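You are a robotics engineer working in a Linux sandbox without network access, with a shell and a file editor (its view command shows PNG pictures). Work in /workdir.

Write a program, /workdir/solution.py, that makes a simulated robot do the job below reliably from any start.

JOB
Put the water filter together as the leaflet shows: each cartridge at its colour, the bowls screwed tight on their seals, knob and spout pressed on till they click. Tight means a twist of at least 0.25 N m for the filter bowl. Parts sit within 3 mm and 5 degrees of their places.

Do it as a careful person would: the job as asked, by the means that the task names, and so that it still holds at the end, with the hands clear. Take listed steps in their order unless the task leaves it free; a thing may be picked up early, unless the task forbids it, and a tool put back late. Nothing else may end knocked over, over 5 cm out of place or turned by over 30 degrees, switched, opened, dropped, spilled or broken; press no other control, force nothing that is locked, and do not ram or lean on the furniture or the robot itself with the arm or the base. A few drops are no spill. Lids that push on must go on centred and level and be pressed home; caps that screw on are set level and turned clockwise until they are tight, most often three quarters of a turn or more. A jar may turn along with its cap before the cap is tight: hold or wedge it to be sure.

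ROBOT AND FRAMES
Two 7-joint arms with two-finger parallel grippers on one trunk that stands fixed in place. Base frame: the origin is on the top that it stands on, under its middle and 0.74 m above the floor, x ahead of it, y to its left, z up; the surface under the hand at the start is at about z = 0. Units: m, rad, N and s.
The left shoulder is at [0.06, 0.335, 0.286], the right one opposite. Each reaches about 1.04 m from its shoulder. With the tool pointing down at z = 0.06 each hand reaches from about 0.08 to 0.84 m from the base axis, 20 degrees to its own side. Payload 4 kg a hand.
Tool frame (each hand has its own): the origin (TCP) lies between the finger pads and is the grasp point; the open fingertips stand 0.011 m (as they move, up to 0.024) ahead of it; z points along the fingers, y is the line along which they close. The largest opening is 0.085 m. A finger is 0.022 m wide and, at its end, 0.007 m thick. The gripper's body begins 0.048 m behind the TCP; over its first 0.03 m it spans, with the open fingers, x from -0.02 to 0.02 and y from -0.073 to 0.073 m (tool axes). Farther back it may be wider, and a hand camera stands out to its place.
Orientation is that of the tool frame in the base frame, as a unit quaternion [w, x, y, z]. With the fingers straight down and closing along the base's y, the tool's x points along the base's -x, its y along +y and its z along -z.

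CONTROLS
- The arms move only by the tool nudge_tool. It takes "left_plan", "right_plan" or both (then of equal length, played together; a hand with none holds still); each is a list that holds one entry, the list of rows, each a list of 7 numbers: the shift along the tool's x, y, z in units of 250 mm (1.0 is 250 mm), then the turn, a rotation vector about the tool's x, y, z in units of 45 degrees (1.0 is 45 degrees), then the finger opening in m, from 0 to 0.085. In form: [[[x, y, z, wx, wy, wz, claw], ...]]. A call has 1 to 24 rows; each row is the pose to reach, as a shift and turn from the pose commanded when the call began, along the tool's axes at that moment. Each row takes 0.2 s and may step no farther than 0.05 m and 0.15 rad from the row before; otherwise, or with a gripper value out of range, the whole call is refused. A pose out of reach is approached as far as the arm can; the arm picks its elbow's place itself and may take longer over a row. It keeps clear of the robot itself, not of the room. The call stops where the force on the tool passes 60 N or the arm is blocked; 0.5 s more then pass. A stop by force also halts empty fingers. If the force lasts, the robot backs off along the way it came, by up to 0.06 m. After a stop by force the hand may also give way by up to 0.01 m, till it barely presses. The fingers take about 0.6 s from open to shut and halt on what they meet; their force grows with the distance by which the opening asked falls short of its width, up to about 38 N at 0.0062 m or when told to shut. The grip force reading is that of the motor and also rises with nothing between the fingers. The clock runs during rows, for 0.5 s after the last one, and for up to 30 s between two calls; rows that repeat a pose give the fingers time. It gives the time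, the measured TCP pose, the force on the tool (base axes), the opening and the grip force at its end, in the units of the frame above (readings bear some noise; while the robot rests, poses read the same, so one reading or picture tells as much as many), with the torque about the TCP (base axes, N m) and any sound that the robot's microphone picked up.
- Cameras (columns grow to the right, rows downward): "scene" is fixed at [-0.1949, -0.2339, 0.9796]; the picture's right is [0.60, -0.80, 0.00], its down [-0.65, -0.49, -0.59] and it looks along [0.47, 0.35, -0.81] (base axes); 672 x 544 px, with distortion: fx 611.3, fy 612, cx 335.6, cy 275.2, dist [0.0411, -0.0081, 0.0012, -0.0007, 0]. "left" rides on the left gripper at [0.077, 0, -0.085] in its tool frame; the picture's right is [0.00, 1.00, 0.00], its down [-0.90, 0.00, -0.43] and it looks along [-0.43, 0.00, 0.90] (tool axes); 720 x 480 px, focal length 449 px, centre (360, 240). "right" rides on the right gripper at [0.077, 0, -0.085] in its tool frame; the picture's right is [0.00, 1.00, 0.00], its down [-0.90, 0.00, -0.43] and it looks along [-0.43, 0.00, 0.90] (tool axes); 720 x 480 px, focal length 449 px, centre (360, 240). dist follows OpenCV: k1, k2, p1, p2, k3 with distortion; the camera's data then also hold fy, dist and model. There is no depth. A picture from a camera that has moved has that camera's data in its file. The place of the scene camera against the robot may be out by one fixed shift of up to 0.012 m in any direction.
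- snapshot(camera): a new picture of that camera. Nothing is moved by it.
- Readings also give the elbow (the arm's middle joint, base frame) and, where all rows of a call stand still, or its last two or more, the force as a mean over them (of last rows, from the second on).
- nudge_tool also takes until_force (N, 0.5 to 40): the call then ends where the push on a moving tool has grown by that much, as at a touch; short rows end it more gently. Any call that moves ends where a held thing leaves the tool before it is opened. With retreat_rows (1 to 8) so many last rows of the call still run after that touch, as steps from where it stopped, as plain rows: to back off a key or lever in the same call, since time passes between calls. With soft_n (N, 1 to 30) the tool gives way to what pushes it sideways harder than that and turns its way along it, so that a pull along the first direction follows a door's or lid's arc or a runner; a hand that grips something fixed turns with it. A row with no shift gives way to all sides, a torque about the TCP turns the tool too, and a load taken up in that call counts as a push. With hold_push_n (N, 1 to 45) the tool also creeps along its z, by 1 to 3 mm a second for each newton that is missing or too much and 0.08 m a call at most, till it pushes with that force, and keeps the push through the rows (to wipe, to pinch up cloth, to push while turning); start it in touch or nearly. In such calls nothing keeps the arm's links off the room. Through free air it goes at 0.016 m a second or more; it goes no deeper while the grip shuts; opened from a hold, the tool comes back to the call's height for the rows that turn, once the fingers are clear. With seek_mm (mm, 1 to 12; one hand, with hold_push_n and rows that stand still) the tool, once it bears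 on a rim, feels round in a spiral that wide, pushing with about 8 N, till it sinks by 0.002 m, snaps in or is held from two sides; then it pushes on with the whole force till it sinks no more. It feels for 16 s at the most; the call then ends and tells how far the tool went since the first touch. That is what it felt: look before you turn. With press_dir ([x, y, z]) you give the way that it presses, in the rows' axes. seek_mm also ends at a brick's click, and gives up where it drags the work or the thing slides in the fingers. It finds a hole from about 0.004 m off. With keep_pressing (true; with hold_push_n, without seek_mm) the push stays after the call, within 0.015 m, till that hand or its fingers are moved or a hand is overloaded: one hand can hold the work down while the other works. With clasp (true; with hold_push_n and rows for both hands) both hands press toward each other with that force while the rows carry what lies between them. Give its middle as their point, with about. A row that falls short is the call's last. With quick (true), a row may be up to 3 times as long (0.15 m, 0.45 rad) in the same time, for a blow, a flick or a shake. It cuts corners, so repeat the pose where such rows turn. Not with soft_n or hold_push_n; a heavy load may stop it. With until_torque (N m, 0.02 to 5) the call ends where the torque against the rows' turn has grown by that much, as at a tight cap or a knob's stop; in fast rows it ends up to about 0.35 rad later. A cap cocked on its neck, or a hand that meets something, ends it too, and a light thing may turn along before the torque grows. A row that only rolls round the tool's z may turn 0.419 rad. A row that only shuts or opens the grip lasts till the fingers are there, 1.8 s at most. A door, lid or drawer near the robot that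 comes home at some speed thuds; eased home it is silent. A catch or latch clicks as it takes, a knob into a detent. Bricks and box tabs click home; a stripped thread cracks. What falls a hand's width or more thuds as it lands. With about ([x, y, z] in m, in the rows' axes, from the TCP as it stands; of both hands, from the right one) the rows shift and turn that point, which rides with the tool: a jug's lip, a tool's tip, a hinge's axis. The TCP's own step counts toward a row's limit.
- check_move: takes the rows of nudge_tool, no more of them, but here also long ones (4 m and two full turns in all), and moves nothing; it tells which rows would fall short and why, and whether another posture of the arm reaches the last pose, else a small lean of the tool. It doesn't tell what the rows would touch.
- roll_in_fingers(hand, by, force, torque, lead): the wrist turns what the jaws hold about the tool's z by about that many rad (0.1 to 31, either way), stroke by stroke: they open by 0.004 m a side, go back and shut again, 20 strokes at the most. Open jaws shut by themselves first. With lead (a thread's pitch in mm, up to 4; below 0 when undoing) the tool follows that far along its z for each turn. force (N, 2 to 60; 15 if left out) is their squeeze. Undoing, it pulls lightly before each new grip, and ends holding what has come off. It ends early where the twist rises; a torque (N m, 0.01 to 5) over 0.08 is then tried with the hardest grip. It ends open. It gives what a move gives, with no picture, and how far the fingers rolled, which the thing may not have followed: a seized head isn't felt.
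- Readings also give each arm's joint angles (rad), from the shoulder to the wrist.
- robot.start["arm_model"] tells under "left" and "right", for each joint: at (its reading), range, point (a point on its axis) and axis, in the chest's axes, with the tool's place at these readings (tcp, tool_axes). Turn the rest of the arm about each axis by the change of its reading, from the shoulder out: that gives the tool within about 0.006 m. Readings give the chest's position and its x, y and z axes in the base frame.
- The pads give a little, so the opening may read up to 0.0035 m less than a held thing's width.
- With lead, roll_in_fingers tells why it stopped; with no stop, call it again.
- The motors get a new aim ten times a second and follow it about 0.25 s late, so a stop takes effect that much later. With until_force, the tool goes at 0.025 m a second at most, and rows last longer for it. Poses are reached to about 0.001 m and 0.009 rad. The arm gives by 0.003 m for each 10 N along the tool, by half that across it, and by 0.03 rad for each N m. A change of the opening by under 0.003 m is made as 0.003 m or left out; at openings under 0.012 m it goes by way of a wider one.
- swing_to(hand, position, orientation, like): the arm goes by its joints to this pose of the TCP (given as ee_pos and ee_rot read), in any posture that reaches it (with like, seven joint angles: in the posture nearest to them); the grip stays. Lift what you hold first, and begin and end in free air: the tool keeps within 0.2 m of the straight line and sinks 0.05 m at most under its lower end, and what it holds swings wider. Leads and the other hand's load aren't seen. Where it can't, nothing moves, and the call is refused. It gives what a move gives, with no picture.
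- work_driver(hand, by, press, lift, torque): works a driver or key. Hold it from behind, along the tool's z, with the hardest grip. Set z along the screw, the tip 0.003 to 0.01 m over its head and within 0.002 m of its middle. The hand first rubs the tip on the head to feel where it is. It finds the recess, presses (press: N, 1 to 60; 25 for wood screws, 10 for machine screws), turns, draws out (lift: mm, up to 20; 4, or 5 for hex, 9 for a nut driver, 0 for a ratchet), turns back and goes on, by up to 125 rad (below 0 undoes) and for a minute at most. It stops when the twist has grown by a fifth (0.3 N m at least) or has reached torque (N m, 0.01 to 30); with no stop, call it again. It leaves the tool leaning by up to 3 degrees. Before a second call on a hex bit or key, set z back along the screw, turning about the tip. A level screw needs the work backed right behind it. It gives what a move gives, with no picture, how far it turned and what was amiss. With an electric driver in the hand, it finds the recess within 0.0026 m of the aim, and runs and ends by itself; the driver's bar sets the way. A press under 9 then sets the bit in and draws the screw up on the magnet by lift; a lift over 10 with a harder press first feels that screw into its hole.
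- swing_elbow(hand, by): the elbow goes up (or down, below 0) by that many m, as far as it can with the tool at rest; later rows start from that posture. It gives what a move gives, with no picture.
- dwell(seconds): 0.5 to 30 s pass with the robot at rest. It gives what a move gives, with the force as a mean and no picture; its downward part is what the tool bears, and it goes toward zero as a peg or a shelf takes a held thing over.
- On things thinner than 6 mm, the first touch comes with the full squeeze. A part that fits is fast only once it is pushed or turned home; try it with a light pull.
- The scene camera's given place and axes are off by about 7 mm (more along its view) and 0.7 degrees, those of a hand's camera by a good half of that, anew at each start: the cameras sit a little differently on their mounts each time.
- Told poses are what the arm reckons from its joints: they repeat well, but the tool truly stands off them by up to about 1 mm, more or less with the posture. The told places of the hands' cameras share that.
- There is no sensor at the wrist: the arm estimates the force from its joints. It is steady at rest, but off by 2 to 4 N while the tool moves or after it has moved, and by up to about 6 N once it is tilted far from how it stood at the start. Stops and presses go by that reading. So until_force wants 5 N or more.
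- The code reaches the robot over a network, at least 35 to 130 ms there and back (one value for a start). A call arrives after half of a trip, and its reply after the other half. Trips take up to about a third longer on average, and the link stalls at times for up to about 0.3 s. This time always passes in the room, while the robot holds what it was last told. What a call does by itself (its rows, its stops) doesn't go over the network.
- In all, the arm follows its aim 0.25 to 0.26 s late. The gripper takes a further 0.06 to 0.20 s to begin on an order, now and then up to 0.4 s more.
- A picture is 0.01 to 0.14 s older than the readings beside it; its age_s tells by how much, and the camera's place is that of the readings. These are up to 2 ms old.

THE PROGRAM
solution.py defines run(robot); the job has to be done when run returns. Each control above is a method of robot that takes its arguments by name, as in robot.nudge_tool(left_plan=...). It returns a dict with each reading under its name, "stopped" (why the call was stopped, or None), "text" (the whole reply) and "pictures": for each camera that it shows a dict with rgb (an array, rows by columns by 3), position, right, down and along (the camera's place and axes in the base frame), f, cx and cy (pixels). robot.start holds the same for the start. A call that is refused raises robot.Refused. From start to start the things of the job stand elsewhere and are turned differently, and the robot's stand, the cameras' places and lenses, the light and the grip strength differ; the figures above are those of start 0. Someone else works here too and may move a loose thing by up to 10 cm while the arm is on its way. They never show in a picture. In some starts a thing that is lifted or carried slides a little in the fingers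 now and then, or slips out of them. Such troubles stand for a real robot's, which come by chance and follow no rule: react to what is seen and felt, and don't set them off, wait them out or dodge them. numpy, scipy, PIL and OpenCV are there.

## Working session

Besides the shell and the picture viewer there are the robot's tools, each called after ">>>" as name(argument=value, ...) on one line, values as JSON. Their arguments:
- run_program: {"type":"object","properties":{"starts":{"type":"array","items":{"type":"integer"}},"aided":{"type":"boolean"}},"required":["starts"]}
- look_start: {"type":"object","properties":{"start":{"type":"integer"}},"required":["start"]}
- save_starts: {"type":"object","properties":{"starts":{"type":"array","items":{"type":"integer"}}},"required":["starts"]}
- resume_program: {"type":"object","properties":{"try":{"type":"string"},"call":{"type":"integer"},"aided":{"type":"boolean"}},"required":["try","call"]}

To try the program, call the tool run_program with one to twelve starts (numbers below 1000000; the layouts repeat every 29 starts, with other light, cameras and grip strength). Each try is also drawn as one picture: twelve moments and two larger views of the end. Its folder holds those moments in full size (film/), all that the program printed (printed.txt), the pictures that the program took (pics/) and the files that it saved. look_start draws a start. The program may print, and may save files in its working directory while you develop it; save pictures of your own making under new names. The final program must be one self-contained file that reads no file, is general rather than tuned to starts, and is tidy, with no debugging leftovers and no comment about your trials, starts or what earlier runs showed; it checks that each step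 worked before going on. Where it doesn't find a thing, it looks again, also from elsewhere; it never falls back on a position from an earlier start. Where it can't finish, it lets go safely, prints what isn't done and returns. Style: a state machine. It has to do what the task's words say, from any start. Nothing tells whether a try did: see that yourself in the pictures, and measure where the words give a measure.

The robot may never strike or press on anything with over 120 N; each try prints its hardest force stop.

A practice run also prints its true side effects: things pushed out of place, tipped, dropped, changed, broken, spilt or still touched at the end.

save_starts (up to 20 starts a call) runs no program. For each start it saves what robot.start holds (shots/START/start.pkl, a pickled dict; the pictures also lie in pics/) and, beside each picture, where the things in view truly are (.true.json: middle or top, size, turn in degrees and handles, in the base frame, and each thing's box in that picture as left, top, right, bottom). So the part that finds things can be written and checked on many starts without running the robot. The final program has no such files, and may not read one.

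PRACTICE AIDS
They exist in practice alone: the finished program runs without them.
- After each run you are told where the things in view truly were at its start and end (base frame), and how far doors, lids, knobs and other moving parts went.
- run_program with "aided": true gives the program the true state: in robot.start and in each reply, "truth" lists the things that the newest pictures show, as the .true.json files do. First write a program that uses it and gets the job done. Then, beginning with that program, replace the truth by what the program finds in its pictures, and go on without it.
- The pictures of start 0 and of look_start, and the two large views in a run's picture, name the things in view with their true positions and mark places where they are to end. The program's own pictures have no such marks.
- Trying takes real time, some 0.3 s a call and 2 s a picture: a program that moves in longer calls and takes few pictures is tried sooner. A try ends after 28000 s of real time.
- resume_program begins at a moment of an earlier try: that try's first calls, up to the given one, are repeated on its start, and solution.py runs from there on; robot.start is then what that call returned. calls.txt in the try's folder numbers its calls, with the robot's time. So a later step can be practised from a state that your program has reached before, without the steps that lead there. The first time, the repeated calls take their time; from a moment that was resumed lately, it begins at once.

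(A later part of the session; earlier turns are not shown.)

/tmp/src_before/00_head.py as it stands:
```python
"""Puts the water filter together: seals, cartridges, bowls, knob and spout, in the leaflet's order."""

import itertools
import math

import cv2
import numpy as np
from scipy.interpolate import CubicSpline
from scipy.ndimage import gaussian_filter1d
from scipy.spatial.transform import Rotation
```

```bash
cd /workdir && cat src/00_head.py src/10_geometry.py src/30_views.py src/40_things.py
```

```text
"""Puts the water filter together: seals, cartridges, bowls, knob and spout, in the leaflet's order."""

import contextlib
import itertools
import math

import cv2
import numpy as np
from scipy.interpolate import CubicSpline
from scipy.ndimage import gaussian_filter1d
from scipy.spatial.transform import Rotation

# ---------------------------------------------------------------- geometry
# Poses are 4 x 4 matrices. Every helper takes stacks of its arguments too.

UP = np.array([0.0, 0.0, 1.0])
DOWNWARD = np.diag([-1.0, 1.0, -1.0])
HANDS = ("left", "right")


class Setback(Exception):
    """A step did not work as planned; the job looks again and goes on."""


class Refusal(Setback):
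    """The robot has not taken a command."""


class Slip(Setback):
    """The held part has left the hand."""


def ramp(value, low, high):
    return np.clip((value - low) / (high - low), 0.0, 1.0)


def norm(v):
    return np.linalg.norm(v, axis=-1)


def unit(v):
    v = np.asarray(v, float)
    return v / np.maximum(norm(v), 1e-12)[..., None]


def wrap(angle):
    return (angle + np.pi) % (2 * np.pi) - np.pi


def turn(vector):
    vector = np.asarray(vector, float)
    flat = Rotation.from_rotvec(vector.reshape(-1, 3)).as_matrix()
    return flat.reshape(vector.shape[:-1] + (3, 3))


def turn_vector(matrix):
    flat = Rotation.from_matrix(matrix.reshape(-1, 3, 3)).as_rotvec()
    return flat.reshape(matrix.shape[:-2] + (3,))


def spin(angle):
    return turn(np.multiply.outer(angle, UP))


def lean(angle):
    return turn(np.multiply.outer(angle, [0.0, 1.0, 0.0]))


def least_turn(a, b):
    """The smallest rotation vector that takes direction a to direction b."""
    cross = np.cross(a, b)
    angle = np.arctan2(norm(cross), np.sum(a * b, axis=-1))
    return unit(cross + [0.0, 1e-11, 0.0]) * angle[..., None]


def pose(position=(0.0, 0.0, 0.0), axes=np.eye(3)):
    position, axes = np.asarray(position, float), np.asarray(axes, float)
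    shape = np.broadcast_shapes(position.shape[:-1], axes.shape[:-2])
    out = np.zeros(shape + (4, 4))
    out[..., :3, :3], out[..., :3, 3], out[..., 3, 3] = axes, position, 1.0
    return out


def along(position, direction):
    """A pose whose z axis points in the direction."""
    return pose(position, turn(least_turn(UP, unit(direction))))


def origin(frame):
    return frame[..., :3, 3]


def axis(frame, index=2):
    return frame[..., :3, index]


def heading(vector):
    return np.arctan2(vector[..., 1], vector[..., 0])


def slant(frame):
    """The angle between a frame's z axis and straight up."""
    return np.arccos(np.clip(frame[..., 2, 2], -1.0, 1.0))


def shifted(frame, shift):
    return pose(origin(frame) + shift, frame[..., :3, :3])


def raised(frame, height):
    return shifted(frame, np.multiply.outer(height, UP))


def carry(frame, points):
    """Points given in a frame, in the frame's parent."""
    points = np.asarray(points, float)
    if points.ndim == 1:
        return frame[..., :3, :3] @ points + origin(frame)
    return points @ np.swapaxes(frame[..., :3, :3], -1, -2) + origin(frame)[..., None, :]


def inverse(frame):
    return np.linalg.inv(frame)


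def between(a, b, share):
    """Poses on the straight way from a to b."""
    share = np.asarray(share, float)[..., None]
    twist = turn_vector(np.swapaxes(a[..., :3, :3], -1, -2) @ b[..., :3, :3])
    return pose(origin(a) + share * (origin(b) - origin(a)), a[..., :3, :3] @ turn(share * twist))


def apart(a, b):
    """The distance and the angle between two poses."""
    relative = inverse(a) @ b
    return norm(origin(relative)), norm(turn_vector(relative[..., :3, :3]))


class Rod:
    """A solid cylinder."""

    def __init__(self, a, b, radius):
        a, b = np.asarray(a, float), np.asarray(b, float)
        self.middle, self.axis, self.half, self.radius = (a + b) / 2, unit(b - a), norm(b - a) / 2, radius
        self.bound = math.hypot(self.half, radius)

    def distance(self, points):
        offset = points - self.middle
        height = offset @ self.axis
        side = np.sqrt(np.maximum(np.einsum("...i,...i", offset, offset) - height ** 2, 0.0)) - self.radius
        end = np.abs(height) - self.half
        return np.hypot(np.maximum(side, 0.0), np.maximum(end, 0.0)) + np.minimum(np.maximum(side, end), 0.0)

    def corners(self):
        ring = self.radius * axis(spin(np.arange(16) * np.pi / 8), 0)
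        return carry(along(self.middle, self.axis), np.vstack([ring - self.half * UP, ring + self.half * UP]))


class Block:
    """A solid box between two corners given in a frame."""

    def __init__(self, frame, low, high):
        low, high = np.asarray(low, float), np.asarray(high, float)
        self.middle, self.axes, self.half = carry(frame, (low + high) / 2), frame[:3, :3], (high - low) / 2
        self.bound = norm(self.half)

    def distance(self, points):
        over = np.abs((points - self.middle) @ self.axes) - self.half
        return norm(np.maximum(over, 0.0)) + np.minimum(over.max(axis=-1), 0.0)

    def corners(self):
        return self.middle + (np.array(list(itertools.product((-1, 1), repeat=3))) * self.half) @ self.axes.T


def clearance(centres, radii, solids, care=0.06):
    """The least gap between sets of balls (..., n, 3) and the solids, counted up to care."""
    flat = centres.reshape(-1, 3)
    sizes = np.broadcast_to(radii, centres.shape[:-1]).ravel()
    gap = np.full(len(flat), care)
    square = np.einsum("ij,ij->i", flat, flat)
    for solid in solids:
        reach = solid.bound + care + sizes
        near = np.flatnonzero(square - 2 * flat @ solid.middle + solid.middle @ solid.middle < reach * reach)
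        gap[near] = np.minimum(gap[near], solid.distance(flat[near]) - sizes[near])
    return gap.reshape(centres.shape[:-1]).min(axis=-1, initial=care)


# ---------------------------------------------------------------- pictures

def sample(image, pixels):
    """The picture's values at any stack of pixels; zero outside."""
    flat = np.clip(pixels.reshape(-1, 2), -9.0, 9999.0).astype(np.float32)
    grid = np.resize(flat, (len(flat) // 512 + 1, 512, 2))
    values = cv2.remap(image, grid, None, cv2.INTER_LINEAR)
    return values.reshape((-1,) + image.shape[2:])[:len(flat)].reshape(pixels.shape[:-1] + image.shape[2:])


def finger_hulls(opening):
    """Corner points, in the tool's frame, of the fingers and the links that carry them."""
    tip, half = fingertip(opening), opening / 2
    pad = [(0.0115, half + out, tip - back) for out in (-0.001, 0.0085) for back in (-0.001, 0.04)]
    heel = [(0.0135, half + out, tip - back)
            for out, back in ((0.0, 0.036), (0.009, 0.012), (0.024, 0.04), (0.0, 0.05))]
    link = [(0.02, half + 0.026, tip - 0.036), (0.02, half - 0.004, tip - 0.036), (0.02, 0.005, -0.062),
            (0.02, 0.075, -0.055)]
    return [np.array([(a * x, b * y, z) for x, y, z in hull for a in (-1, 1)])
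            for hull in (pad, heel, link) for b in (-1, 1)]


def colour_layers(rgb):
    """Brightness against the table's wood, and for each colour how far each pixel has it (0 to 1)."""
    red, green, blue = np.moveaxis(np.log(rgb), 2, 0)
    tints = np.dstack([red - blue, red + blue - 2 * green, (red + green + blue) / 3])
    wooden = (tints[::4, ::4, 0] > 0.38) & (np.abs(tints[::4, ::4, 1]) < 0.2)
    wood = np.median(tints[::4, ::4][wooden], axis=0) if wooden.sum() > 200 else np.float32([0.57, 0.0, 4.6])
    neutral = float(np.clip(wood[0] - 0.4, 0.1, 0.3))
    cold = (wood[0] - tints[..., 0]) / (wood[0] - neutral)
    purple, light = tints[..., 1] - wood[1], tints[..., 2] - wood[2]
    pigment = (1 - cold) * np.exp(light)
    layers = {"red": ramp(purple, 0.15, 0.45) * ramp(-cold, 0.0, 0.3),
              "green": ramp(-purple, 0.2, 0.6) * ramp(green - red, -0.05, 0.1)}
    layers["blue"] = ramp(blue - red + neutral, 0.22, 0.45) * (1 - layers["green"])
    plain = 1 - np.max(list(layers.values()), axis=0)
    layers["grey"] = plain * ramp(cold, 0.2, 0.55) * ramp(pigment, 0.6, 0.35)
    layers["bright"] = ramp(light, -1.2, 1.2)
    glint = cv2.morphologyEx(blue, cv2.MORPH_TOPHAT, cv2.getStructuringElement(cv2.MORPH_ELLIPSE, (15, 15)))
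    layers["streak"] = ramp(glint, 0.15, 0.5) * ramp(layers["grey"], 0.0, 0.4)
    return light, layers


class View:
    """One picture of a hand's camera."""

    def __init__(self, picture, arm):
        axes = Rotation.from_matrix(np.array([picture[key] for key in ("right", "down", "along")]).T).as_matrix()
        self.told, self.arm, self.tool, self.opening = pose(picture["position"], axes), arm, arm.tool, arm.width
        self.focal, self.centre = picture["f"], np.array([picture["cx"], picture["cy"]]) - 0.5
        self.robot = MAST + [arm.chain.pedestal()] + arm.other.chain.solids(arm.other.joints)
        self.rgb = cv2.GaussianBlur(picture["rgb"].astype(np.float32), (0, 0), 0.7)
        self.light, self.layers = colour_layers(cv2.GaussianBlur(self.rgb, (0, 0), 0.7) + 6)

    @property
    def camera(self):
        return self.told @ self.arm.lens

    def move(self, change):
        """Takes the view over into another measure of the room."""
        self.told, self.tool = change @ self.told, change @ self.tool

    def pixels(self, seen):
        """The pixels of points given in the camera's frame."""
        return seen[..., :2] / np.maximum(seen[..., 2:], 0.005) * self.focal + self.centre

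    def project(self, points):
        return self.pixels(carry(inverse(self.camera), points))

    def at_height(self, pixels, height):
        """The points at that height that the pixels show."""
        rays = np.column_stack([(pixels - self.centre) / self.focal, np.ones(len(pixels))]) @ self.camera[:3, :3].T
        return origin(self.camera) + rays * (height - self.camera[2, 3]) / np.minimum(rays[:, 2:], -0.05)

    def clear(self, solids=()):
        """One where neither the robot nor any of the solids is in the picture, else zero."""
        mask = np.ones(self.light.shape, np.float32)
        hulls = [carry(self.tool, hull) for hull in finger_hulls(self.opening)]
        for hull in hulls + [solid.corners() for solid in self.robot + list(solids)]:
            seen = carry(inverse(self.camera), hull)
            front, behind = seen[seen[:, 2] > 0.01], seen[seen[:, 2] <= 0.01]
            shares = (front[:, None, 2:] - 0.01) / (front[:, None, 2:] - behind[:, 2:])
            seen = np.vstack([front, (front[:, None] + shares * (behind - front[:, None])).reshape(-1, 3)])
            if len(seen):
                cv2.fillConvexPoly(mask, cv2.convexHull(np.clip(self.pixels(seen), -3e4, 3e4).astype(np.int32)), 0.0)
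        return cv2.erode(mask, np.ones((7, 7), np.uint8), borderValue=0.0)

    def shows(self, points, margin):
        """Which of the points are in the picture with that much around them."""
        room = cv2.distanceTransform(self.clear().astype(np.uint8), cv2.DIST_L2, 3)
        return sample(room, self.project(points)) * norm(points - origin(self.camera)) > margin * self.focal

# ---------------------------------------------------------------- the things
# The head's frame stands under its middle neck, x toward the tap end, y toward its back. The board's stands under
# its middle boss, x toward the spout's holder. A part's stands at the end that goes onto the head, z upward.

NECKS = [np.array([x, 0.0, 0.0]) for x in (-0.088, 0.0, 0.088)]
STEM, SOCKET = np.array([0.175, -0.027, 0.0]), np.array([0.1751, 0.018, 0.0])
BOSSES, HOLDER = [np.array([x, 0.0, 0.0]) for x in (-0.08, 0.0, 0.08)], np.array([0.154, 0.0, 0.0])
DECK, BOARD_TOP, SHOULDER = 0.034, 0.008, 0.02
BOARD_END = np.array([-0.118, 0.0, 0.0])
IN_HOLDER = pose(HOLDER + 0.0215 * UP, lean(0.033)) @ pose(-0.01 * UP)
TABLE = Block(pose(), [-2.0, -2.0, -0.5], [2.0, 2.0, 0.0])


def disc(place, radius, height, count=32):
    return Turned([(radius, 0.0), (radius, height), (0.0, height)], count, creases=(1,), only=(1,), place=place)


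def neck_rims(creases):
    return [Turned([(0.0222, 0.05), (0.0203, 0.05), (0.0203, DECK)], 48, creases, (1,), neck) for neck in NECKS]


HEAD_BODY = [rectangle((-0.134, -0.0475), (0.214, 0.0475), 0.025, spacing=0.025)]
HEAD_CIRCLES = neck_rims((1,)) + [disc(STEM, 0.012, 0.042), disc(SOCKET, 0.0106, 0.056)]
HEAD_STAGES = [(neck_rims(()), "bright", 0.012), (neck_rims(()), "bright", 0.006), (neck_rims((1,)), "bright", 0.003),
               (HEAD_CIRCLES, None, 0.0012), (HEAD_CIRCLES, None, 0.001)]
BOARD_EDGES = [rectangle((-0.118, -0.036), (0.182, 0.036), BOARD_TOP)]
LEAFLET_FACE = [(-0.21, 0, 0.265), (-0.21, -0.0965, 0), (0.21, -0.0965, 0), (0.21, 0, 0.265)]
LEAFLET_EDGES = [Border(LEAFLET_FACE, 0.03, (0, 1, 2))]


def post(frame, place, radius, height, foot=0.0):
    return Rod(carry(frame, place + foot * UP), carry(frame, place + height * UP), radius)


def head_solids(head):
    return [Block(head, [-0.134, -0.0475, 0.0], [0.214, 0.0475, DECK]),
            Block(head, [-0.156, -0.012, 0.0], [0.236, 0.012, 0.007]),
            Rod(carry(head, [-0.104, 0.04, 0.017]), carry(head, [-0.104, 0.066, 0.017]), 0.007),
            post(head, STEM, 0.012, 0.042), post(head, STEM, 0.0035, 0.053), post(head, SOCKET, 0.0106, 0.056)
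            ] + [post(head, neck, *size) for neck in NECKS for size in ((0.0225, 0.05), (0.005, 0.06))]


def board_solids(board):
    return [Block(board, [-0.118, -0.036, 0.0], [0.182, 0.036, BOARD_TOP]), post(board, HOLDER, 0.01, 0.032)
            ] + [post(board, boss, *size) for boss in BOSSES for size in ((0.0256, SHOULDER), (0.0212, 0.025))]


def leaflet_solids(leaflet):
    """The two leaves of the folded card."""
    return [Block(leaflet @ pose([0.0, side * 0.0965, 0.0], turn([side * 0.349, 0.0, 0.0])),
                  [-0.215, -0.008, 0.0], [0.215, 0.008, 0.287]) for side in (-1, 1)]


class Kind:
    """A kind of part: its size, its looks and the ways it can rest on a flat top."""

    def __init__(self, name, layer, radius, length, outline, details=()):
        self.name, self.layer, self.radius, self.length = name, layer, radius, length
        self.outline, self.details = list(outline), list(details) or list(outline)
        self.rough = [cylinder(radius, length, 12)]
        self.middle, self.gap = length / 2 * UP, 0.004
        self.core = np.outer(np.linspace(0.15, 0.85, 5), length * UP)
        self.rods = [(np.zeros(3), length * UP, radius)]
        self.rests = np.concatenate([pose(self.middle)[None], self.lying(12, np.pi)]) @ pose(-self.middle)
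        self.stagings = np.concatenate([self.rests[:1], self.lying(6) @ pose(-self.middle)])

    def lying(self, count, sweep=2 * np.pi):
        """Poses of the part's middle as it lies on its side, x upward."""
        return pose(self.radius * UP, spin(np.arange(count) * sweep / count) @ lean(-np.pi / 2))

    def stages(self, reach):
        """How to fit the part from that far off: by its colour where it has only one, else by all its edges at once."""
        coarse = (self.outline, self.layer) if self.layer in ("red", "blue") else (self.details, None)
        return [(*coarse, reach), (*coarse, max(reach / 2.5, 0.002)),
                (self.details, None, 0.0015), (self.details, None, 0.001)]

    def solids(self, frame):
        return [Rod(carry(frame, a), carry(frame, b), radius) for a, b, radius in self.rods]

    def balls(self):
        """Balls that fill the part."""
        return np.array([[*point, radius] for a, b, radius in self.rods for point in
                         np.linspace(a + 0.7 * radius * unit(b - a), b - 0.7 * radius * unit(b - a), 4)])

    def lowest(self, frame):
        balls = self.balls()
        return np.min(carry(frame, balls[:, :3])[:, 2] - balls[:, 3])

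    def set_on(self, frame, spot):
        """The frame, tilted as it is, at which the part touches the table over a spot."""
        return shifted(frame, spot - carry(frame, self.middle) * [1, 1, 0] - self.lowest(frame) * UP)


class SealKind(Kind):
    WALL = 0.0268

    def __init__(self):
        section = [(0.0244, 0.005), (0.0244, 0.0), (0.0293, 0.0), (0.0293, 0.005), (0.0244, 0.005), (0.0244, 0.0)]
        super().__init__("seal", "red", 0.0293, 0.005, [Turned(section, 48, only=(1, 2, 3, 4))])
        self.rough, self.gap = [Turned(section, 12, only=(1, 2, 3, 4))], 0.002
        corners = self.WALL * axis(spin(np.arange(13) * np.pi / 6), 0) + self.middle
        self.core, self.rods = corners[1:], [(a, b, 0.0026) for a, b in zip(corners, corners[1:])]
        tilts = np.concatenate([np.eye(3)[None], spin(np.arange(8) * np.pi / 4) @ lean(0.35)])
        self.rests = pose(self.middle, tilts) @ pose(-self.middle)
        self.stagings = self.rests[:1]

    def balls(self):
        return np.column_stack([self.core, np.full(len(self.core), 0.003)])


class SpoutKind(Kind):
    """The spout; its gooseneck reaches out along x. The tube mirrors the table but for a bright streak."""

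    def __init__(self):
        bend = np.array([(0, 52), (0, 67), (0, 82), (0, 97), (0, 112), (0.4, 121), (4, 132), (11.2, 140), (20.6, 145),
                         (31, 146.6), (42, 146.3), (52.9, 142), (59.6, 132), (60.5, 121), (60.5, 105)]) / 1000
        line = np.insert(CubicSpline(np.arange(len(bend)), bend)(np.linspace(0, len(bend) - 1, 43)), 1, 0.0, axis=1)
        boss = Turned([(0.0, 0.0205), (0.0087, 0.0205), (0.0087, 0.045), (0.0037, 0.0505)], 24)
        streak = Tube(np.vstack([0.003 * UP, 0.027 * UP, line[::3]]), 0.002)
        super().__init__("spout", "streak", 0.0085, 0.151, [streak], [Tube(line, 0.0037), boss])
        self.line, self.rough, self.core, self.middle, self.gap = line, [streak], line[::6], line[8], 0.002
        self.rods = [(np.zeros(3), 0.0205 * UP, 0.004), (0.0205 * UP, 0.05 * UP, 0.0085)]
        self.rods += [(line[a], line[b], 0.0045) for a, b in itertools.pairwise((0, 15, 21, 27, 33, 37, 42))]
        self.rests = np.concatenate([self.lying(48) @ pose([-0.0025, 0, 0], lean(-0.05) @ spin(side * np.pi / 2))
                                     for side in (-1, 1)]) @ pose(-self.middle)
        self.stagings = self.rests[::8]


def cartridge_kind(colour):
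    """A cartridge is the same at both ends: a bore with a bevel, and a white collar."""
    end = np.array([(0.0, 3.0), (5.5, 3.0), (8.4, 0.0), (17.0, 0.0), (18.0, 1.6), (18.0, 8.6), (17.7, 20.0)]) / 1000
    creases = (1, 2, 3, 10, 11, 12) + (() if colour == "white" else (4, 5, 8, 9))
    body = Turned(np.vstack([end, end[::-1] * [1, -1] + [0.0, 0.104]]), 32, creases)
    layer = "green" if colour == "green" else "grey"
    return Kind(f"{colour} cartridge", layer, 0.018, 0.104, [cylinder(0.0177, 0.104)], [body])


SEAL, SPOUT = SealKind(), SpoutKind()
CARTRIDGES = {colour: cartridge_kind(colour) for colour in ("white", "green", "black")}
KNOB_PROFILE = [(0.0, 0.0), (0.0135, 0.0), (0.0135, 0.023), (0.012, 0.025), (0.0, 0.025)]
KNOB = Kind("knob", "blue", 0.0137, 0.025, [Turned(KNOB_PROFILE)], [Turned(KNOB_PROFILE, creases=(1, 3))])
BOWL_OUTSIDE = Turned([(0.0, 0.0), (0.029, 0.0), (0.029, 0.012), (0.0275, 0.015), (0.0275, 0.072), (0.0281, 0.074),
                       (0.0281, 0.1025), (0.0225, 0.107), (0.0, 0.107)])
BOWL_INSIDE = Turned([(0.0, 0.0), (0.0244, 0.0), (0.0244, 0.099), (0.019, 0.104), (0.0, 0.104)],
                     creases=(1,), clear=True)
BOWL = Kind("bowl", "grey", 0.0285, 0.107, [cylinder(0.026, 0.107)], [BOWL_OUTSIDE, BOWL_INSIDE])
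```

```bash
cd /workdir && cat src/50_scene.py src/55_plans.py
```

```text
# ---------------------------------------------------------------- what is known of the table

SURE, LIKELY = 0.6, 0.43
ELBOW_ROOM = 0.1


class Part:
    """One part: where it is (None while it is lost), whether it sits on the head, and how often it gave trouble."""

    def __init__(self, kind):
        self.kind, self.frame, self.seated, self.troubles = kind, None, False, 0

    @property
    def middle(self):
        return carry(self.frame, self.kind.middle)


class Scene:
    """The things on the table. Hints are places at which a lost part may be, with their merit and its kind."""

    def __init__(self, rig):
        self.rig, self.hints = rig, []
        self.head = self.leaflet = self.board = None
        self.parts = [Part(kind) for kind in [SEAL] * 3 + list(CARTRIDGES.values()) + [BOWL] * 3 + [KNOB, SPOUT]]
        self.spout = self.parts[-1]

    def lose(self, part, place=None):
        self.hints.append((1.0, part.kind, part.middle if place is None else place))
        part.frame, part.seated = None, False

    def lost(self):
        return [part for part in self.parts if part.frame is None]

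    def known(self):
        return [part for part in self.parts if part.frame is not None]

    def wall(self):
        """Whatever may stand behind the leaflet."""
        shoulders = carry(inverse(self.head), [arm.chain.shoulder for arm in self.rig.arms.values()])
        back = max(carry(inverse(self.head), origin(self.leaflet))[1] + 0.12, shoulders[:, 1].max() + ELBOW_ROOM)
        return Block(self.head, [-1.0, back, 0.0], [1.0, back + 0.5, 1.2])

    def unknown_room(self):
        """Before the table is seen: the space above it, and a wall on each side, unless an arm already is there."""
        arms = self.rig.arms.values()
        beside = max(arm.chain.shoulder[1] for arm in arms) + ELBOW_ROOM
        walls = [Block(pose(axes=spin(bearing)), [distance, -1.0, 0.0], [distance + 0.5, 1.0, 1.2])
                 for bearing, distance in ((0.0, 0.68), (np.pi / 2, beside), (-np.pi / 2, beside))]
        return [Block(pose(), [0.1, -1.0, 0.0], [1.2, 1.0, 0.28])] + [
            wall for wall in walls if all(min(arm.hand_gap(arm.tool, [wall]), arm.link_gap(arm.joints, [wall])) > -0.015
                                          for arm in arms)]

    def solids(self, without=None):
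        """All that the arms have to keep clear of."""
        if self.leaflet is None:
            return self.unknown_room()
        solids = [TABLE, self.wall()] + head_solids(self.head) + leaflet_solids(self.leaflet)
        solids += [] if self.board is None else board_solids(self.board)
        for part in self.parts:
            if part is not without and part.frame is not None:
                solids += part.kind.solids(part.frame)
            elif part is not without:
                solids.append(Block(pose(), [-0.1, -1.0, 0.0], [1.2, 1.0, 0.06 + part.kind.length]))
        return solids

    def clutter(self, part, on_head=False):
        """What could hide a part in a picture, or pass for it."""
        on_head = on_head or part.kind is SEAL or part.frame is not None and self.over_head(part.middle)
        others = [other for other in self.known() if other is not part and other.kind is not SEAL]
        return (leaflet_solids(self.leaflet) + ([] if on_head else head_solids(self.head))
                + [solid for other in others for solid in other.kind.solids(other.frame)])

    def over_head(self, point):
        return head_solids(self.head)[0].distance(point * [1, 1, 0]) < 0.005

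    def on_boss(self, seal):
        """Whether a seal lies flat round one of the board's bosses."""
        return slant(seal) < 0.14 and min(norm(carry(inverse(self.board), origin(seal)) - boss - SHOULDER * UP)
                                          for boss in BOSSES) < 0.005

    def in_holder(self, spout):
        """Whether the spout's stem is in the holder, be it only a little way."""
        offset = carry(inverse(self.board), origin(spout)) - HOLDER
        return slant(spout) < 0.5 and norm(offset[:2]) < 0.015 and offset[2] < 0.04

    def borne(self, seal):
        """A seal's frame, lifted out of whatever it lies on."""
        frames, balls = raised(seal, np.arange(0.0, 0.005, 0.0005)), SEAL.balls()
        bearers = [TABLE] + board_solids(self.board) + head_solids(self.head)
        gaps = clearance(carry(frames, balls[:, :3]), balls[:, 3], bearers)
        return frames[np.argmax(gaps > -0.0012)]

    def update(self, views, bar=SURE):
        """Forgets the loose parts that are gone from their places in the views, and takes in those that show."""
        for part in self.known():
            if not part.seated:
                self.follow(part, views)
        kinds = dict.fromkeys(part.kind for part in self.lost() if part.kind is not SPOUT or self.board is not None)
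        found = [(merit, kind, frame) for kind in kinds for merit, frame in self.finds(kind, views) if merit > LIKELY]
        for merit, kind, frame in sorted(found, key=lambda item: -item[0]):
            waiting = [part for part in self.lost() if part.kind is kind]
            if waiting and not self.taken(kind, frame):
                if merit > bar:
                    waiting[0].frame = frame
                else:
                    self.hints.append((merit, kind, carry(frame, kind.middle)))
        if self.board is None:
            self.take_in_board(views)

    def follow(self, part, views):
        kind, clutter = part.kind, self.clutter(part)
        views = [view for view in views if in_sight(view, kind, part.frame, clutter) > 0.8]
        upright_spout = kind is SPOUT and slant(part.frame) < 0.5
        if views and not upright_spout and (before := likeness(views, kind, part.frame, clutter)) < 0.7:
            merit, frame = appraise(views, kind, part.frame, clutter)
            if merit < LIKELY:
                self.lose(part)
            elif likeness(views, kind, frame, clutter) > before + 0.15:
                part.frame = frame

    def finds(self, kind, views):
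        """The merits and the frames of all that looks like such a part on the table."""
        clutter, cells = self.clutter(Part(kind), on_head=kind.layer != "grey"), self.cells()
        starts = rough_poses(views, kind, clutter)
        if kind is KNOB and self.board is not None:
            for floor, top in ((DECK, head_solids(self.head)[0]), (BOARD_TOP, board_solids(self.board)[0])):
                starts += [start for start in rough_poses(views, kind, clutter, floor)
                           if top.distance(carry(start, kind.middle) * [1, 1, 0]) < 0.002]
        if kind is SPOUT:
            for upright in (self.board @ IN_HOLDER, self.head @ pose(SOCKET + HANDLING[SPOUT].home * UP)):
                starts += list(upright @ SPINS[::2])
        found = [(merit, frame) for merit, frame in candidates(views, kind, starts, clutter)
                 if norm((cells - carry(frame, kind.middle))[:, :2]).min() < 0.06]
        if kind is SPOUT and len(views) > 1 and not any(merit > SURE for merit, _ in found):
            found += candidates(views, kind, tumbled(views, clutter, self.solids(self.spout)), clutter)
        return [or_leaning(views, kind, merit, frame, clutter) if 0.3 < merit < SURE else (merit, frame)
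                for merit, frame in found]

    def taken(self, kind, frame):
        """Whether a known part of the same colour already fills that place."""
        return any(norm(part.middle - carry(frame, kind.middle)) < max(kind.radius, part.kind.radius) + 0.012
                   or clearance(carry(frame, kind.core), 0.0, part.kind.solids(part.frame)) < -0.005
                   for part in self.known() if part.kind.layer == kind.layer)

    def doubt(self):
        """A lost part may have been taken for another of its colour, so those count as lost too."""
        layers = {part.kind.layer for part in self.lost()}
        for part in self.known():
            if not part.seated and part.kind.layer in layers and part.kind not in (SEAL, SPOUT):
                self.lose(part)

    def take_in_board(self, views):
        """The spout first stands in its holder on the board, under the seals."""
        self.board = find_board(views, [part.frame for part in self.known() if part.kind is SEAL])
        if self.board is not None:
            self.spout.frame = self.board @ IN_HOLDER

    def follow_board(self, views):
        """The light board is easily shifted, and the spout goes with it."""
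        clutter = self.clutter(Part(BOWL))
        board, share = fit_board(views, self.board, clutter)
        if share < 0.6:
            board, share = fit_board(views, self.board, clutter, reach=0.016)
        if share > 0.55:
            if self.in_holder(self.spout.frame):
                self.spout.frame = board @ inverse(self.board) @ self.spout.frame
            self.board = board

    def cells(self):
        """Places all over the table at which a part could be."""
        x, y = np.meshgrid(np.arange(-0.48, 0.67, 0.06), np.arange(-0.48, 0.4, 0.06))
        cells = carry(self.head, np.column_stack([x.ravel(), y.ravel(), np.full(x.size, 0.03)]))
        reach = np.min([norm(cells - arm.chain.shoulder) for arm in self.rig.arms.values()], axis=0)
        return cells[(reach < 1.04) & (cells[:, 0] > -0.06) & (self.wall().distance(cells) > 0)]

    def free_spots(self, part, near, count):
        """Bare places on the table, round the head and near a point, where a part can be put down."""
        x, y = np.meshgrid(np.arange(-0.3, 0.46, 0.04), np.arange(-0.24, 0.13, 0.04))
        spots = carry(self.head, np.column_stack([x.ravel(), y.ravel(), 0 * x.ravel()]))
        solids = self.solids(part)[1:] + MAST + [arm.chain.pedestal() for arm in self.rig.arms.values()]
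        needed = 0.03 + max(part.kind.length / 2, part.kind.radius)
        gap = clearance(spots[:, None] + 0.02 * UP, 0.0, solids, care=needed + 0.03)
        chosen = []
        for i in np.argsort(0.1 * (norm(spots - origin(self.head)) + norm(spots - near)) - gap):
            if gap[i] > needed and spots[i, 0] > 0.15 and all(norm(spots[i] - spot) > 0.1 for spot in chosen):
                chosen.append(spots[i])
        return chosen[:count]

# ---------------------------------------------------------------- how the parts are handled

# A hold that costs STANDING or more only serves to stand the spout in its socket, and from SHIFTING on to shift it.
STANDING, SHIFTING = 3.0, 4.0


def hold(point, tilt, back=0.0, yaw=0.0, cant=0.0):
    """A tool pose in a part's frame: it points at a point, tilted (degrees) about the line along which it closes."""
    axes = lean(math.radians(cant)) @ spin(math.radians(yaw)) @ lean(math.radians(tilt)) @ DOWNWARD
    return pose(point, axes) @ pose([0.0, 0.0, -back])


def axial_holds(*rows):
    """Holds on a part's axis, from rows of height, tilt, setback and cost; the camera goes to either side."""
    return [(hold(height * UP, sign * tilt, back), cost + 0.2 * (sign > 0 and tilt > 20))
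            for height, tilt, back, cost in rows for sign in ((1, -1) if tilt % 180 else (1,))]


def lying_holds(kind, heights, tilts):
    """Holds that shift a part which lies on its side; their fingertips stay just clear of the table."""
    rows = []
    for height, tilt, room in itertools.product(heights, tilts, (0.0045, 0.011)):
        angle = math.radians(tilt)
        reach = min((kind.radius - room - 0.01 * abs(math.cos(angle))) / math.sin(angle), 0.02)
        if reach + 0.01 * abs(math.cos(angle)) > 0.006:
            rows.append((height, tilt, 0.024 - reach, SHIFTING + 20 * abs(height - kind.length / 2) - 50 * reach + 1))
    return axial_holds(*rows)


def tube_holds():
    """Holds across the spout's tube, all along it and from every side at which the hand is clear of the rest."""
    holds, balls = [], hand_balls(0.028)
    for i, side, back in itertools.product(range(3, 40, 6), np.arange(12) * np.pi / 6, (0.013, 0.0215)):
        section = pose(SPOUT.line[i], lean(heading((SPOUT.line[i + 1] - SPOUT.line[i - 1])[[2, 0]])) @ spin(side))
        holds += [(section @ hold(np.zeros(3), tilt, back), SHIFTING + 60 * back + i / 40) for tilt in (-90, 90)]
    return [(tool, cost) for tool, cost in holds
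            if clearance(carry(tool, balls[:, :3]), balls[:, 3], SPOUT.solids(pose())) > 0.004]


class Handling:
    """How a kind of part is held and set onto the head.

    The fingers come in at opening and read one of the widths on the part. The part's end first meets the head at
    height entry and comes to rest in the pose seat, or at most slack higher; once it is fast, it stands at height home.
    """

    def __init__(self, holds, opening, widths, entry, seat, home, slack, margin=0.002):
        self.holds, self.costs = np.array([item[0] for item in holds]), np.array([item[1] for item in holds])
        self.opening, self.widths, self.entry, self.seat, self.home = opening, np.array(widths), entry, seat, home
        self.slack, self.margin = slack, margin


CARTRIDGE_HANDLING = Handling(
    axial_holds((0.09, 0, 0, 0), (0.088, 15, 0, 0.2), (0.085, 30, 0, 0.5), (0.082, 45, 0, 0.9), (0.074, 40, 0.009, 1.3),
                (0.074, 50, 0.009, 1.2), (0.086, 50, 0.009, 1.4), (0.08, 62, 0.009, 1.6), (0.07, 90, 0.008, 2.0))
    + lying_holds(CARTRIDGES["white"], (0.012, 0.035, 0.06, 0.08, 0.097), (35, 50, 70, 90)),
    0.05, [0.034], 0.06, pose(DECK * UP), DECK, 0.011)
HANDLING = {
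    SEAL: Handling(
        [(hold([SEAL.WALL, 0.0, 0.0025], tilt, 0.022 + 0.0002 * abs(tilt), yaw, cant), abs(tilt) / 8 + abs(cant) / 30)
         for tilt in (0, -12, 12, -24, 24) for yaw in (-90, 90) for cant in (0, -7, 7)],
        0.017, [0.006], 0.06, pose(0.0477 * UP, lean(-0.1)), DECK + 0.0005, 0.005, margin=-0.0005),
    **{kind: CARTRIDGE_HANDLING for kind in CARTRIDGES.values()},
    BOWL: Handling(
        axial_holds((0.089, 0, 0, 0), (0.089, 15, 0, 0.2), (0.087, 30, 0, 0.4), (0.083, 40, 0, 0.7),
                    (0.072, 50, 0, 0.6), (0.085, 50, 0, 0.7), (0.085, 62, 0, 1.1), (0.085, 75, 0, 1.6),
                    (0.06, 90, 0, 2.0), (0.03, 130, 0, 2.0), (0.018, 180, 0, 2.0), (0.092, 22, 0.006, 2.2),
                    (0.09, 35, 0.012, 2.2), (0.085, 60, 0.012, 2.2), (0.07, 85, 0.012, 2.6))
        + lying_holds(BOWL, (0.02, 0.055, 0.095), (40, 65, 90, 115, 140)),
        0.072, [0.055], DECK + 0.104, pose(0.0485 * UP), 0.0395, 0.012),
    KNOB: Handling(
        axial_holds((0.0125, 0, 0.0145, 0), (0.0145, 15, 0.0145, 0.4), (0.016, 30, 0.016, 0.8), (0.014, 50, 0.018, 1.5),
                    (0.0125, 90, 0.014, 2.0), (0.011, 130, 0.018, 2.0), (0.0125, 180, 0.0145, 2.0))
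        + [(hold([aside, 0.0, 0.0125], 0, 0.0145), 1.5) for aside in (-0.005, 0.005)]
        + [(hold(KNOB.middle, 0, back, yaw, 90), SHIFTING + 50 * back) for yaw in (-90, 90) for back in (0.015, 0.021)]
        + lying_holds(KNOB, [0.0125], (35, 52, 70, 110, 128, 145)),
        0.042, [0.027, 0.025], 0.053, pose(0.043 * UP), 0.042, 0.005, margin=0.0015),
    SPOUT: Handling(
        [(hold([0.008, 0.0, 0.128], tilt, 0.0, yaw), abs(tilt) / 25 + yaw / 120) for tilt in (0, -15, 15, -30, 30)
         for yaw in (0, 180)]
        + [(hold(height * UP, sign * tilt, back, yaw), cost) for sign in (-1, 1) for yaw in (-90, 90)
           for height, tilt, back, cost in ((0.036, 50, 0.0235, 3.0), (0.036, 65, 0.021, 3.3), (0.085, 90, 0.02, 3.5))]
        + tube_holds(),
        0.028, [0.008, 0.017], 0.056, pose(0.0368 * UP), 0.0355, 0.009, margin=0.0005),
}
SPINS = pose(axes=spin(np.arange(24) * np.pi / 12))
APPROACH = np.array([0.0, 0.02, 0.04, 0.06])
HOVER = 0.025
GOOSENECK = pose(axes=spin(-np.pi / 2))


def alike(kind, frame):
    """All the frames that describe a part at this pose equally well."""
    if kind is SPOUT:
        return frame[None]
    if kind is SEAL and slant(frame) > 0.14:
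        return frame @ pose(axes=spin(heading(frame[2, :2]) + np.array([-0.2, 0.0, 0.2])))
    frames = [frame, turned_over(kind, frame)] if kind in CARTRIDGES.values() else [frame]
    return np.concatenate([item @ pose(axes=spin(heading(item[2, :2]))) @ SPINS for item in frames])


def backed(tools, distances):
    """Tool poses drawn back along their own z; a list of distances adds an axis."""
    steps = pose(np.multiply.outer(-np.asarray(distances), UP))
    return (tools[..., None, :, :] if np.ndim(distances) else tools) @ steps


class Move:
    """A way to bring a part from one frame to another: the arm, its hold, and how high the part goes over each."""

    def __init__(self, arm, grasp, source, lift, target, drop):
        self.arm, self.grasp, self.source, self.lift, self.target, self.drop = arm, grasp, source, lift, target, drop


def centred(grasp, planned):
    """A measured hold, less what the closing fingers take out: they bring the part midway and square between them."""
    off = inverse(planned) @ grasp
    return planned @ pose(origin(off) * [1, 0, 1], lean(turn_vector(off[:3, :3])[1]))


def held_balls(kind, grasp):
    balls = kind.balls()
    return np.column_stack([carry(inverse(grasp), balls[:, :3]), balls[:, 3]])


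def stations(arm, kind, frames, height, solids, holds):
    """The cost and the posture of each hold (rows) on a part at each frame (columns), with room to come and go."""
    handling = HANDLING[kind]
    tools = frames @ holds[:, None]
    poses = np.concatenate([backed(tools, APPROACH), raised(tools[:, :, None], np.array([0.5, 1.0]) * height)], axis=2)
    shut = arm.hand_gap(tools, [TABLE], handling.widths[0], NO_LOAD) > handling.margin
    cost, postures = np.full(shut.shape, np.inf), np.zeros(shut.shape + (7,))
    cost[shut], postures[shut] = arm.strain(poses[shut], solids, handling.opening, margin=handling.margin)
    return cost, postures


def moves(arms, kind, frame, targets, drop, solids, dearest=np.inf):
    """Yields the moves that bring a part from its frame to one of the targets, the easiest first."""
    handling, sources, lift, options = HANDLING[kind], alike(kind, frame), 0.05, []
    holds, costs = handling.holds[handling.costs < dearest], handling.costs[handling.costs < dearest]
    for arm in arms:
        picks, pick_postures = stations(arm, kind, sources, lift, solids, holds)
        usable = np.flatnonzero(np.isfinite(picks).any(axis=1))
        if not len(usable):
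            continue
        sets, set_postures = stations(arm, kind, targets, drop, solids, holds[usable])
        for row, h in enumerate(usable):
            way = np.abs(pick_postures[h][:, None] - set_postures[row]) @ [2, 1, 1, 1, 1, 1, 0.7]
            cost = costs[h] + picks[h][:, None] + sets[row] + 0.12 * way + 0.4 * arm.parked
            for i, j in zip(*np.unravel_index(np.argsort(cost, axis=None)[:2], cost.shape)):
                if np.isfinite(cost[i, j]):
                    options.append((cost[i, j], Move(arm, holds[h], sources[i], lift, targets[j], drop)))
    for _, move in sorted(options, key=lambda option: option[0]):
        yield move


def prying(seal, board):
    """Tool paths that grip a seal across its boss and rock it up and sideways until one side stands free."""
    stages = [(0.0, 0, 0.0), (0.001, 6, 0.0013), (0.002, 12, 0.0022), (0.005, 15, 0.0022), (0.008, 18, 0.0022),
              (0.011, 20, 0.0015)]
    rocking = np.array([pose([shift, 0.0, rise], lean(math.radians(angle))) for shift, angle, rise in stages])
    choices = list(itertools.product((-1, 1), np.arange(-6, 6) * np.pi / 12, (-90, 90), (0, -12, 12, -24, 24)))
    paths = [pose(carry(seal, SEAL.middle), board[:3, :3] @ spin(side * np.pi / 2 + skew))
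             @ rocking @ hold(np.zeros(3), tilt, 0.0155, yaw) for side, skew, yaw, tilt in choices]
    return np.array(paths), np.array([1.5 * abs(skew) + abs(tilt) / 10 for _, skew, _, tilt in choices])


def drawing(spout, height):
    """Frames through which the spout leaves its holder.

    It is set upright and then leans as the light board would if it came along, so that the stem can't wedge.
    """
    upright = pose(carry(spout, 0.01 * UP) - 0.01 * UP, spin(heading(axis(spout, 0))))
    rises = np.linspace(0.0, height, 7)
    return upright @ pose(np.outer(rises, UP), lean(-rises / norm(HOLDER - BOARD_END)))


def camera_over(eye, target):
    """The tool's pose for a picture from eye toward target, with the robot's forward direction up in it."""
    sight = unit(np.subtract(target, eye))
    right = unit(np.cross(sight, [1.0, 0.0, 0.0]))
    return pose(eye, np.column_stack([right, np.cross(sight, right), sight])) @ inverse(CAMERA_MOUNT)


def viewpoints(target, distance):
    """Camera poses that show a point a little above the picture's middle, with their slants and distances."""
    slants, bearings, rolls, spans = (grid.ravel() for grid in np.meshgrid(
        [0.1, 0.35, 0.6, 0.85], np.arange(10) * np.pi / 5, np.arange(8) * np.pi / 4, [distance, 1.35 * distance]))
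    sights = spin(bearings) @ lean(slants) @ DOWNWARD @ spin(rolls)
    return pose(target - spans[:, None] * sights[..., 2], sights @ turn([-0.15, 0.0, 0.0])), slants, spans
```

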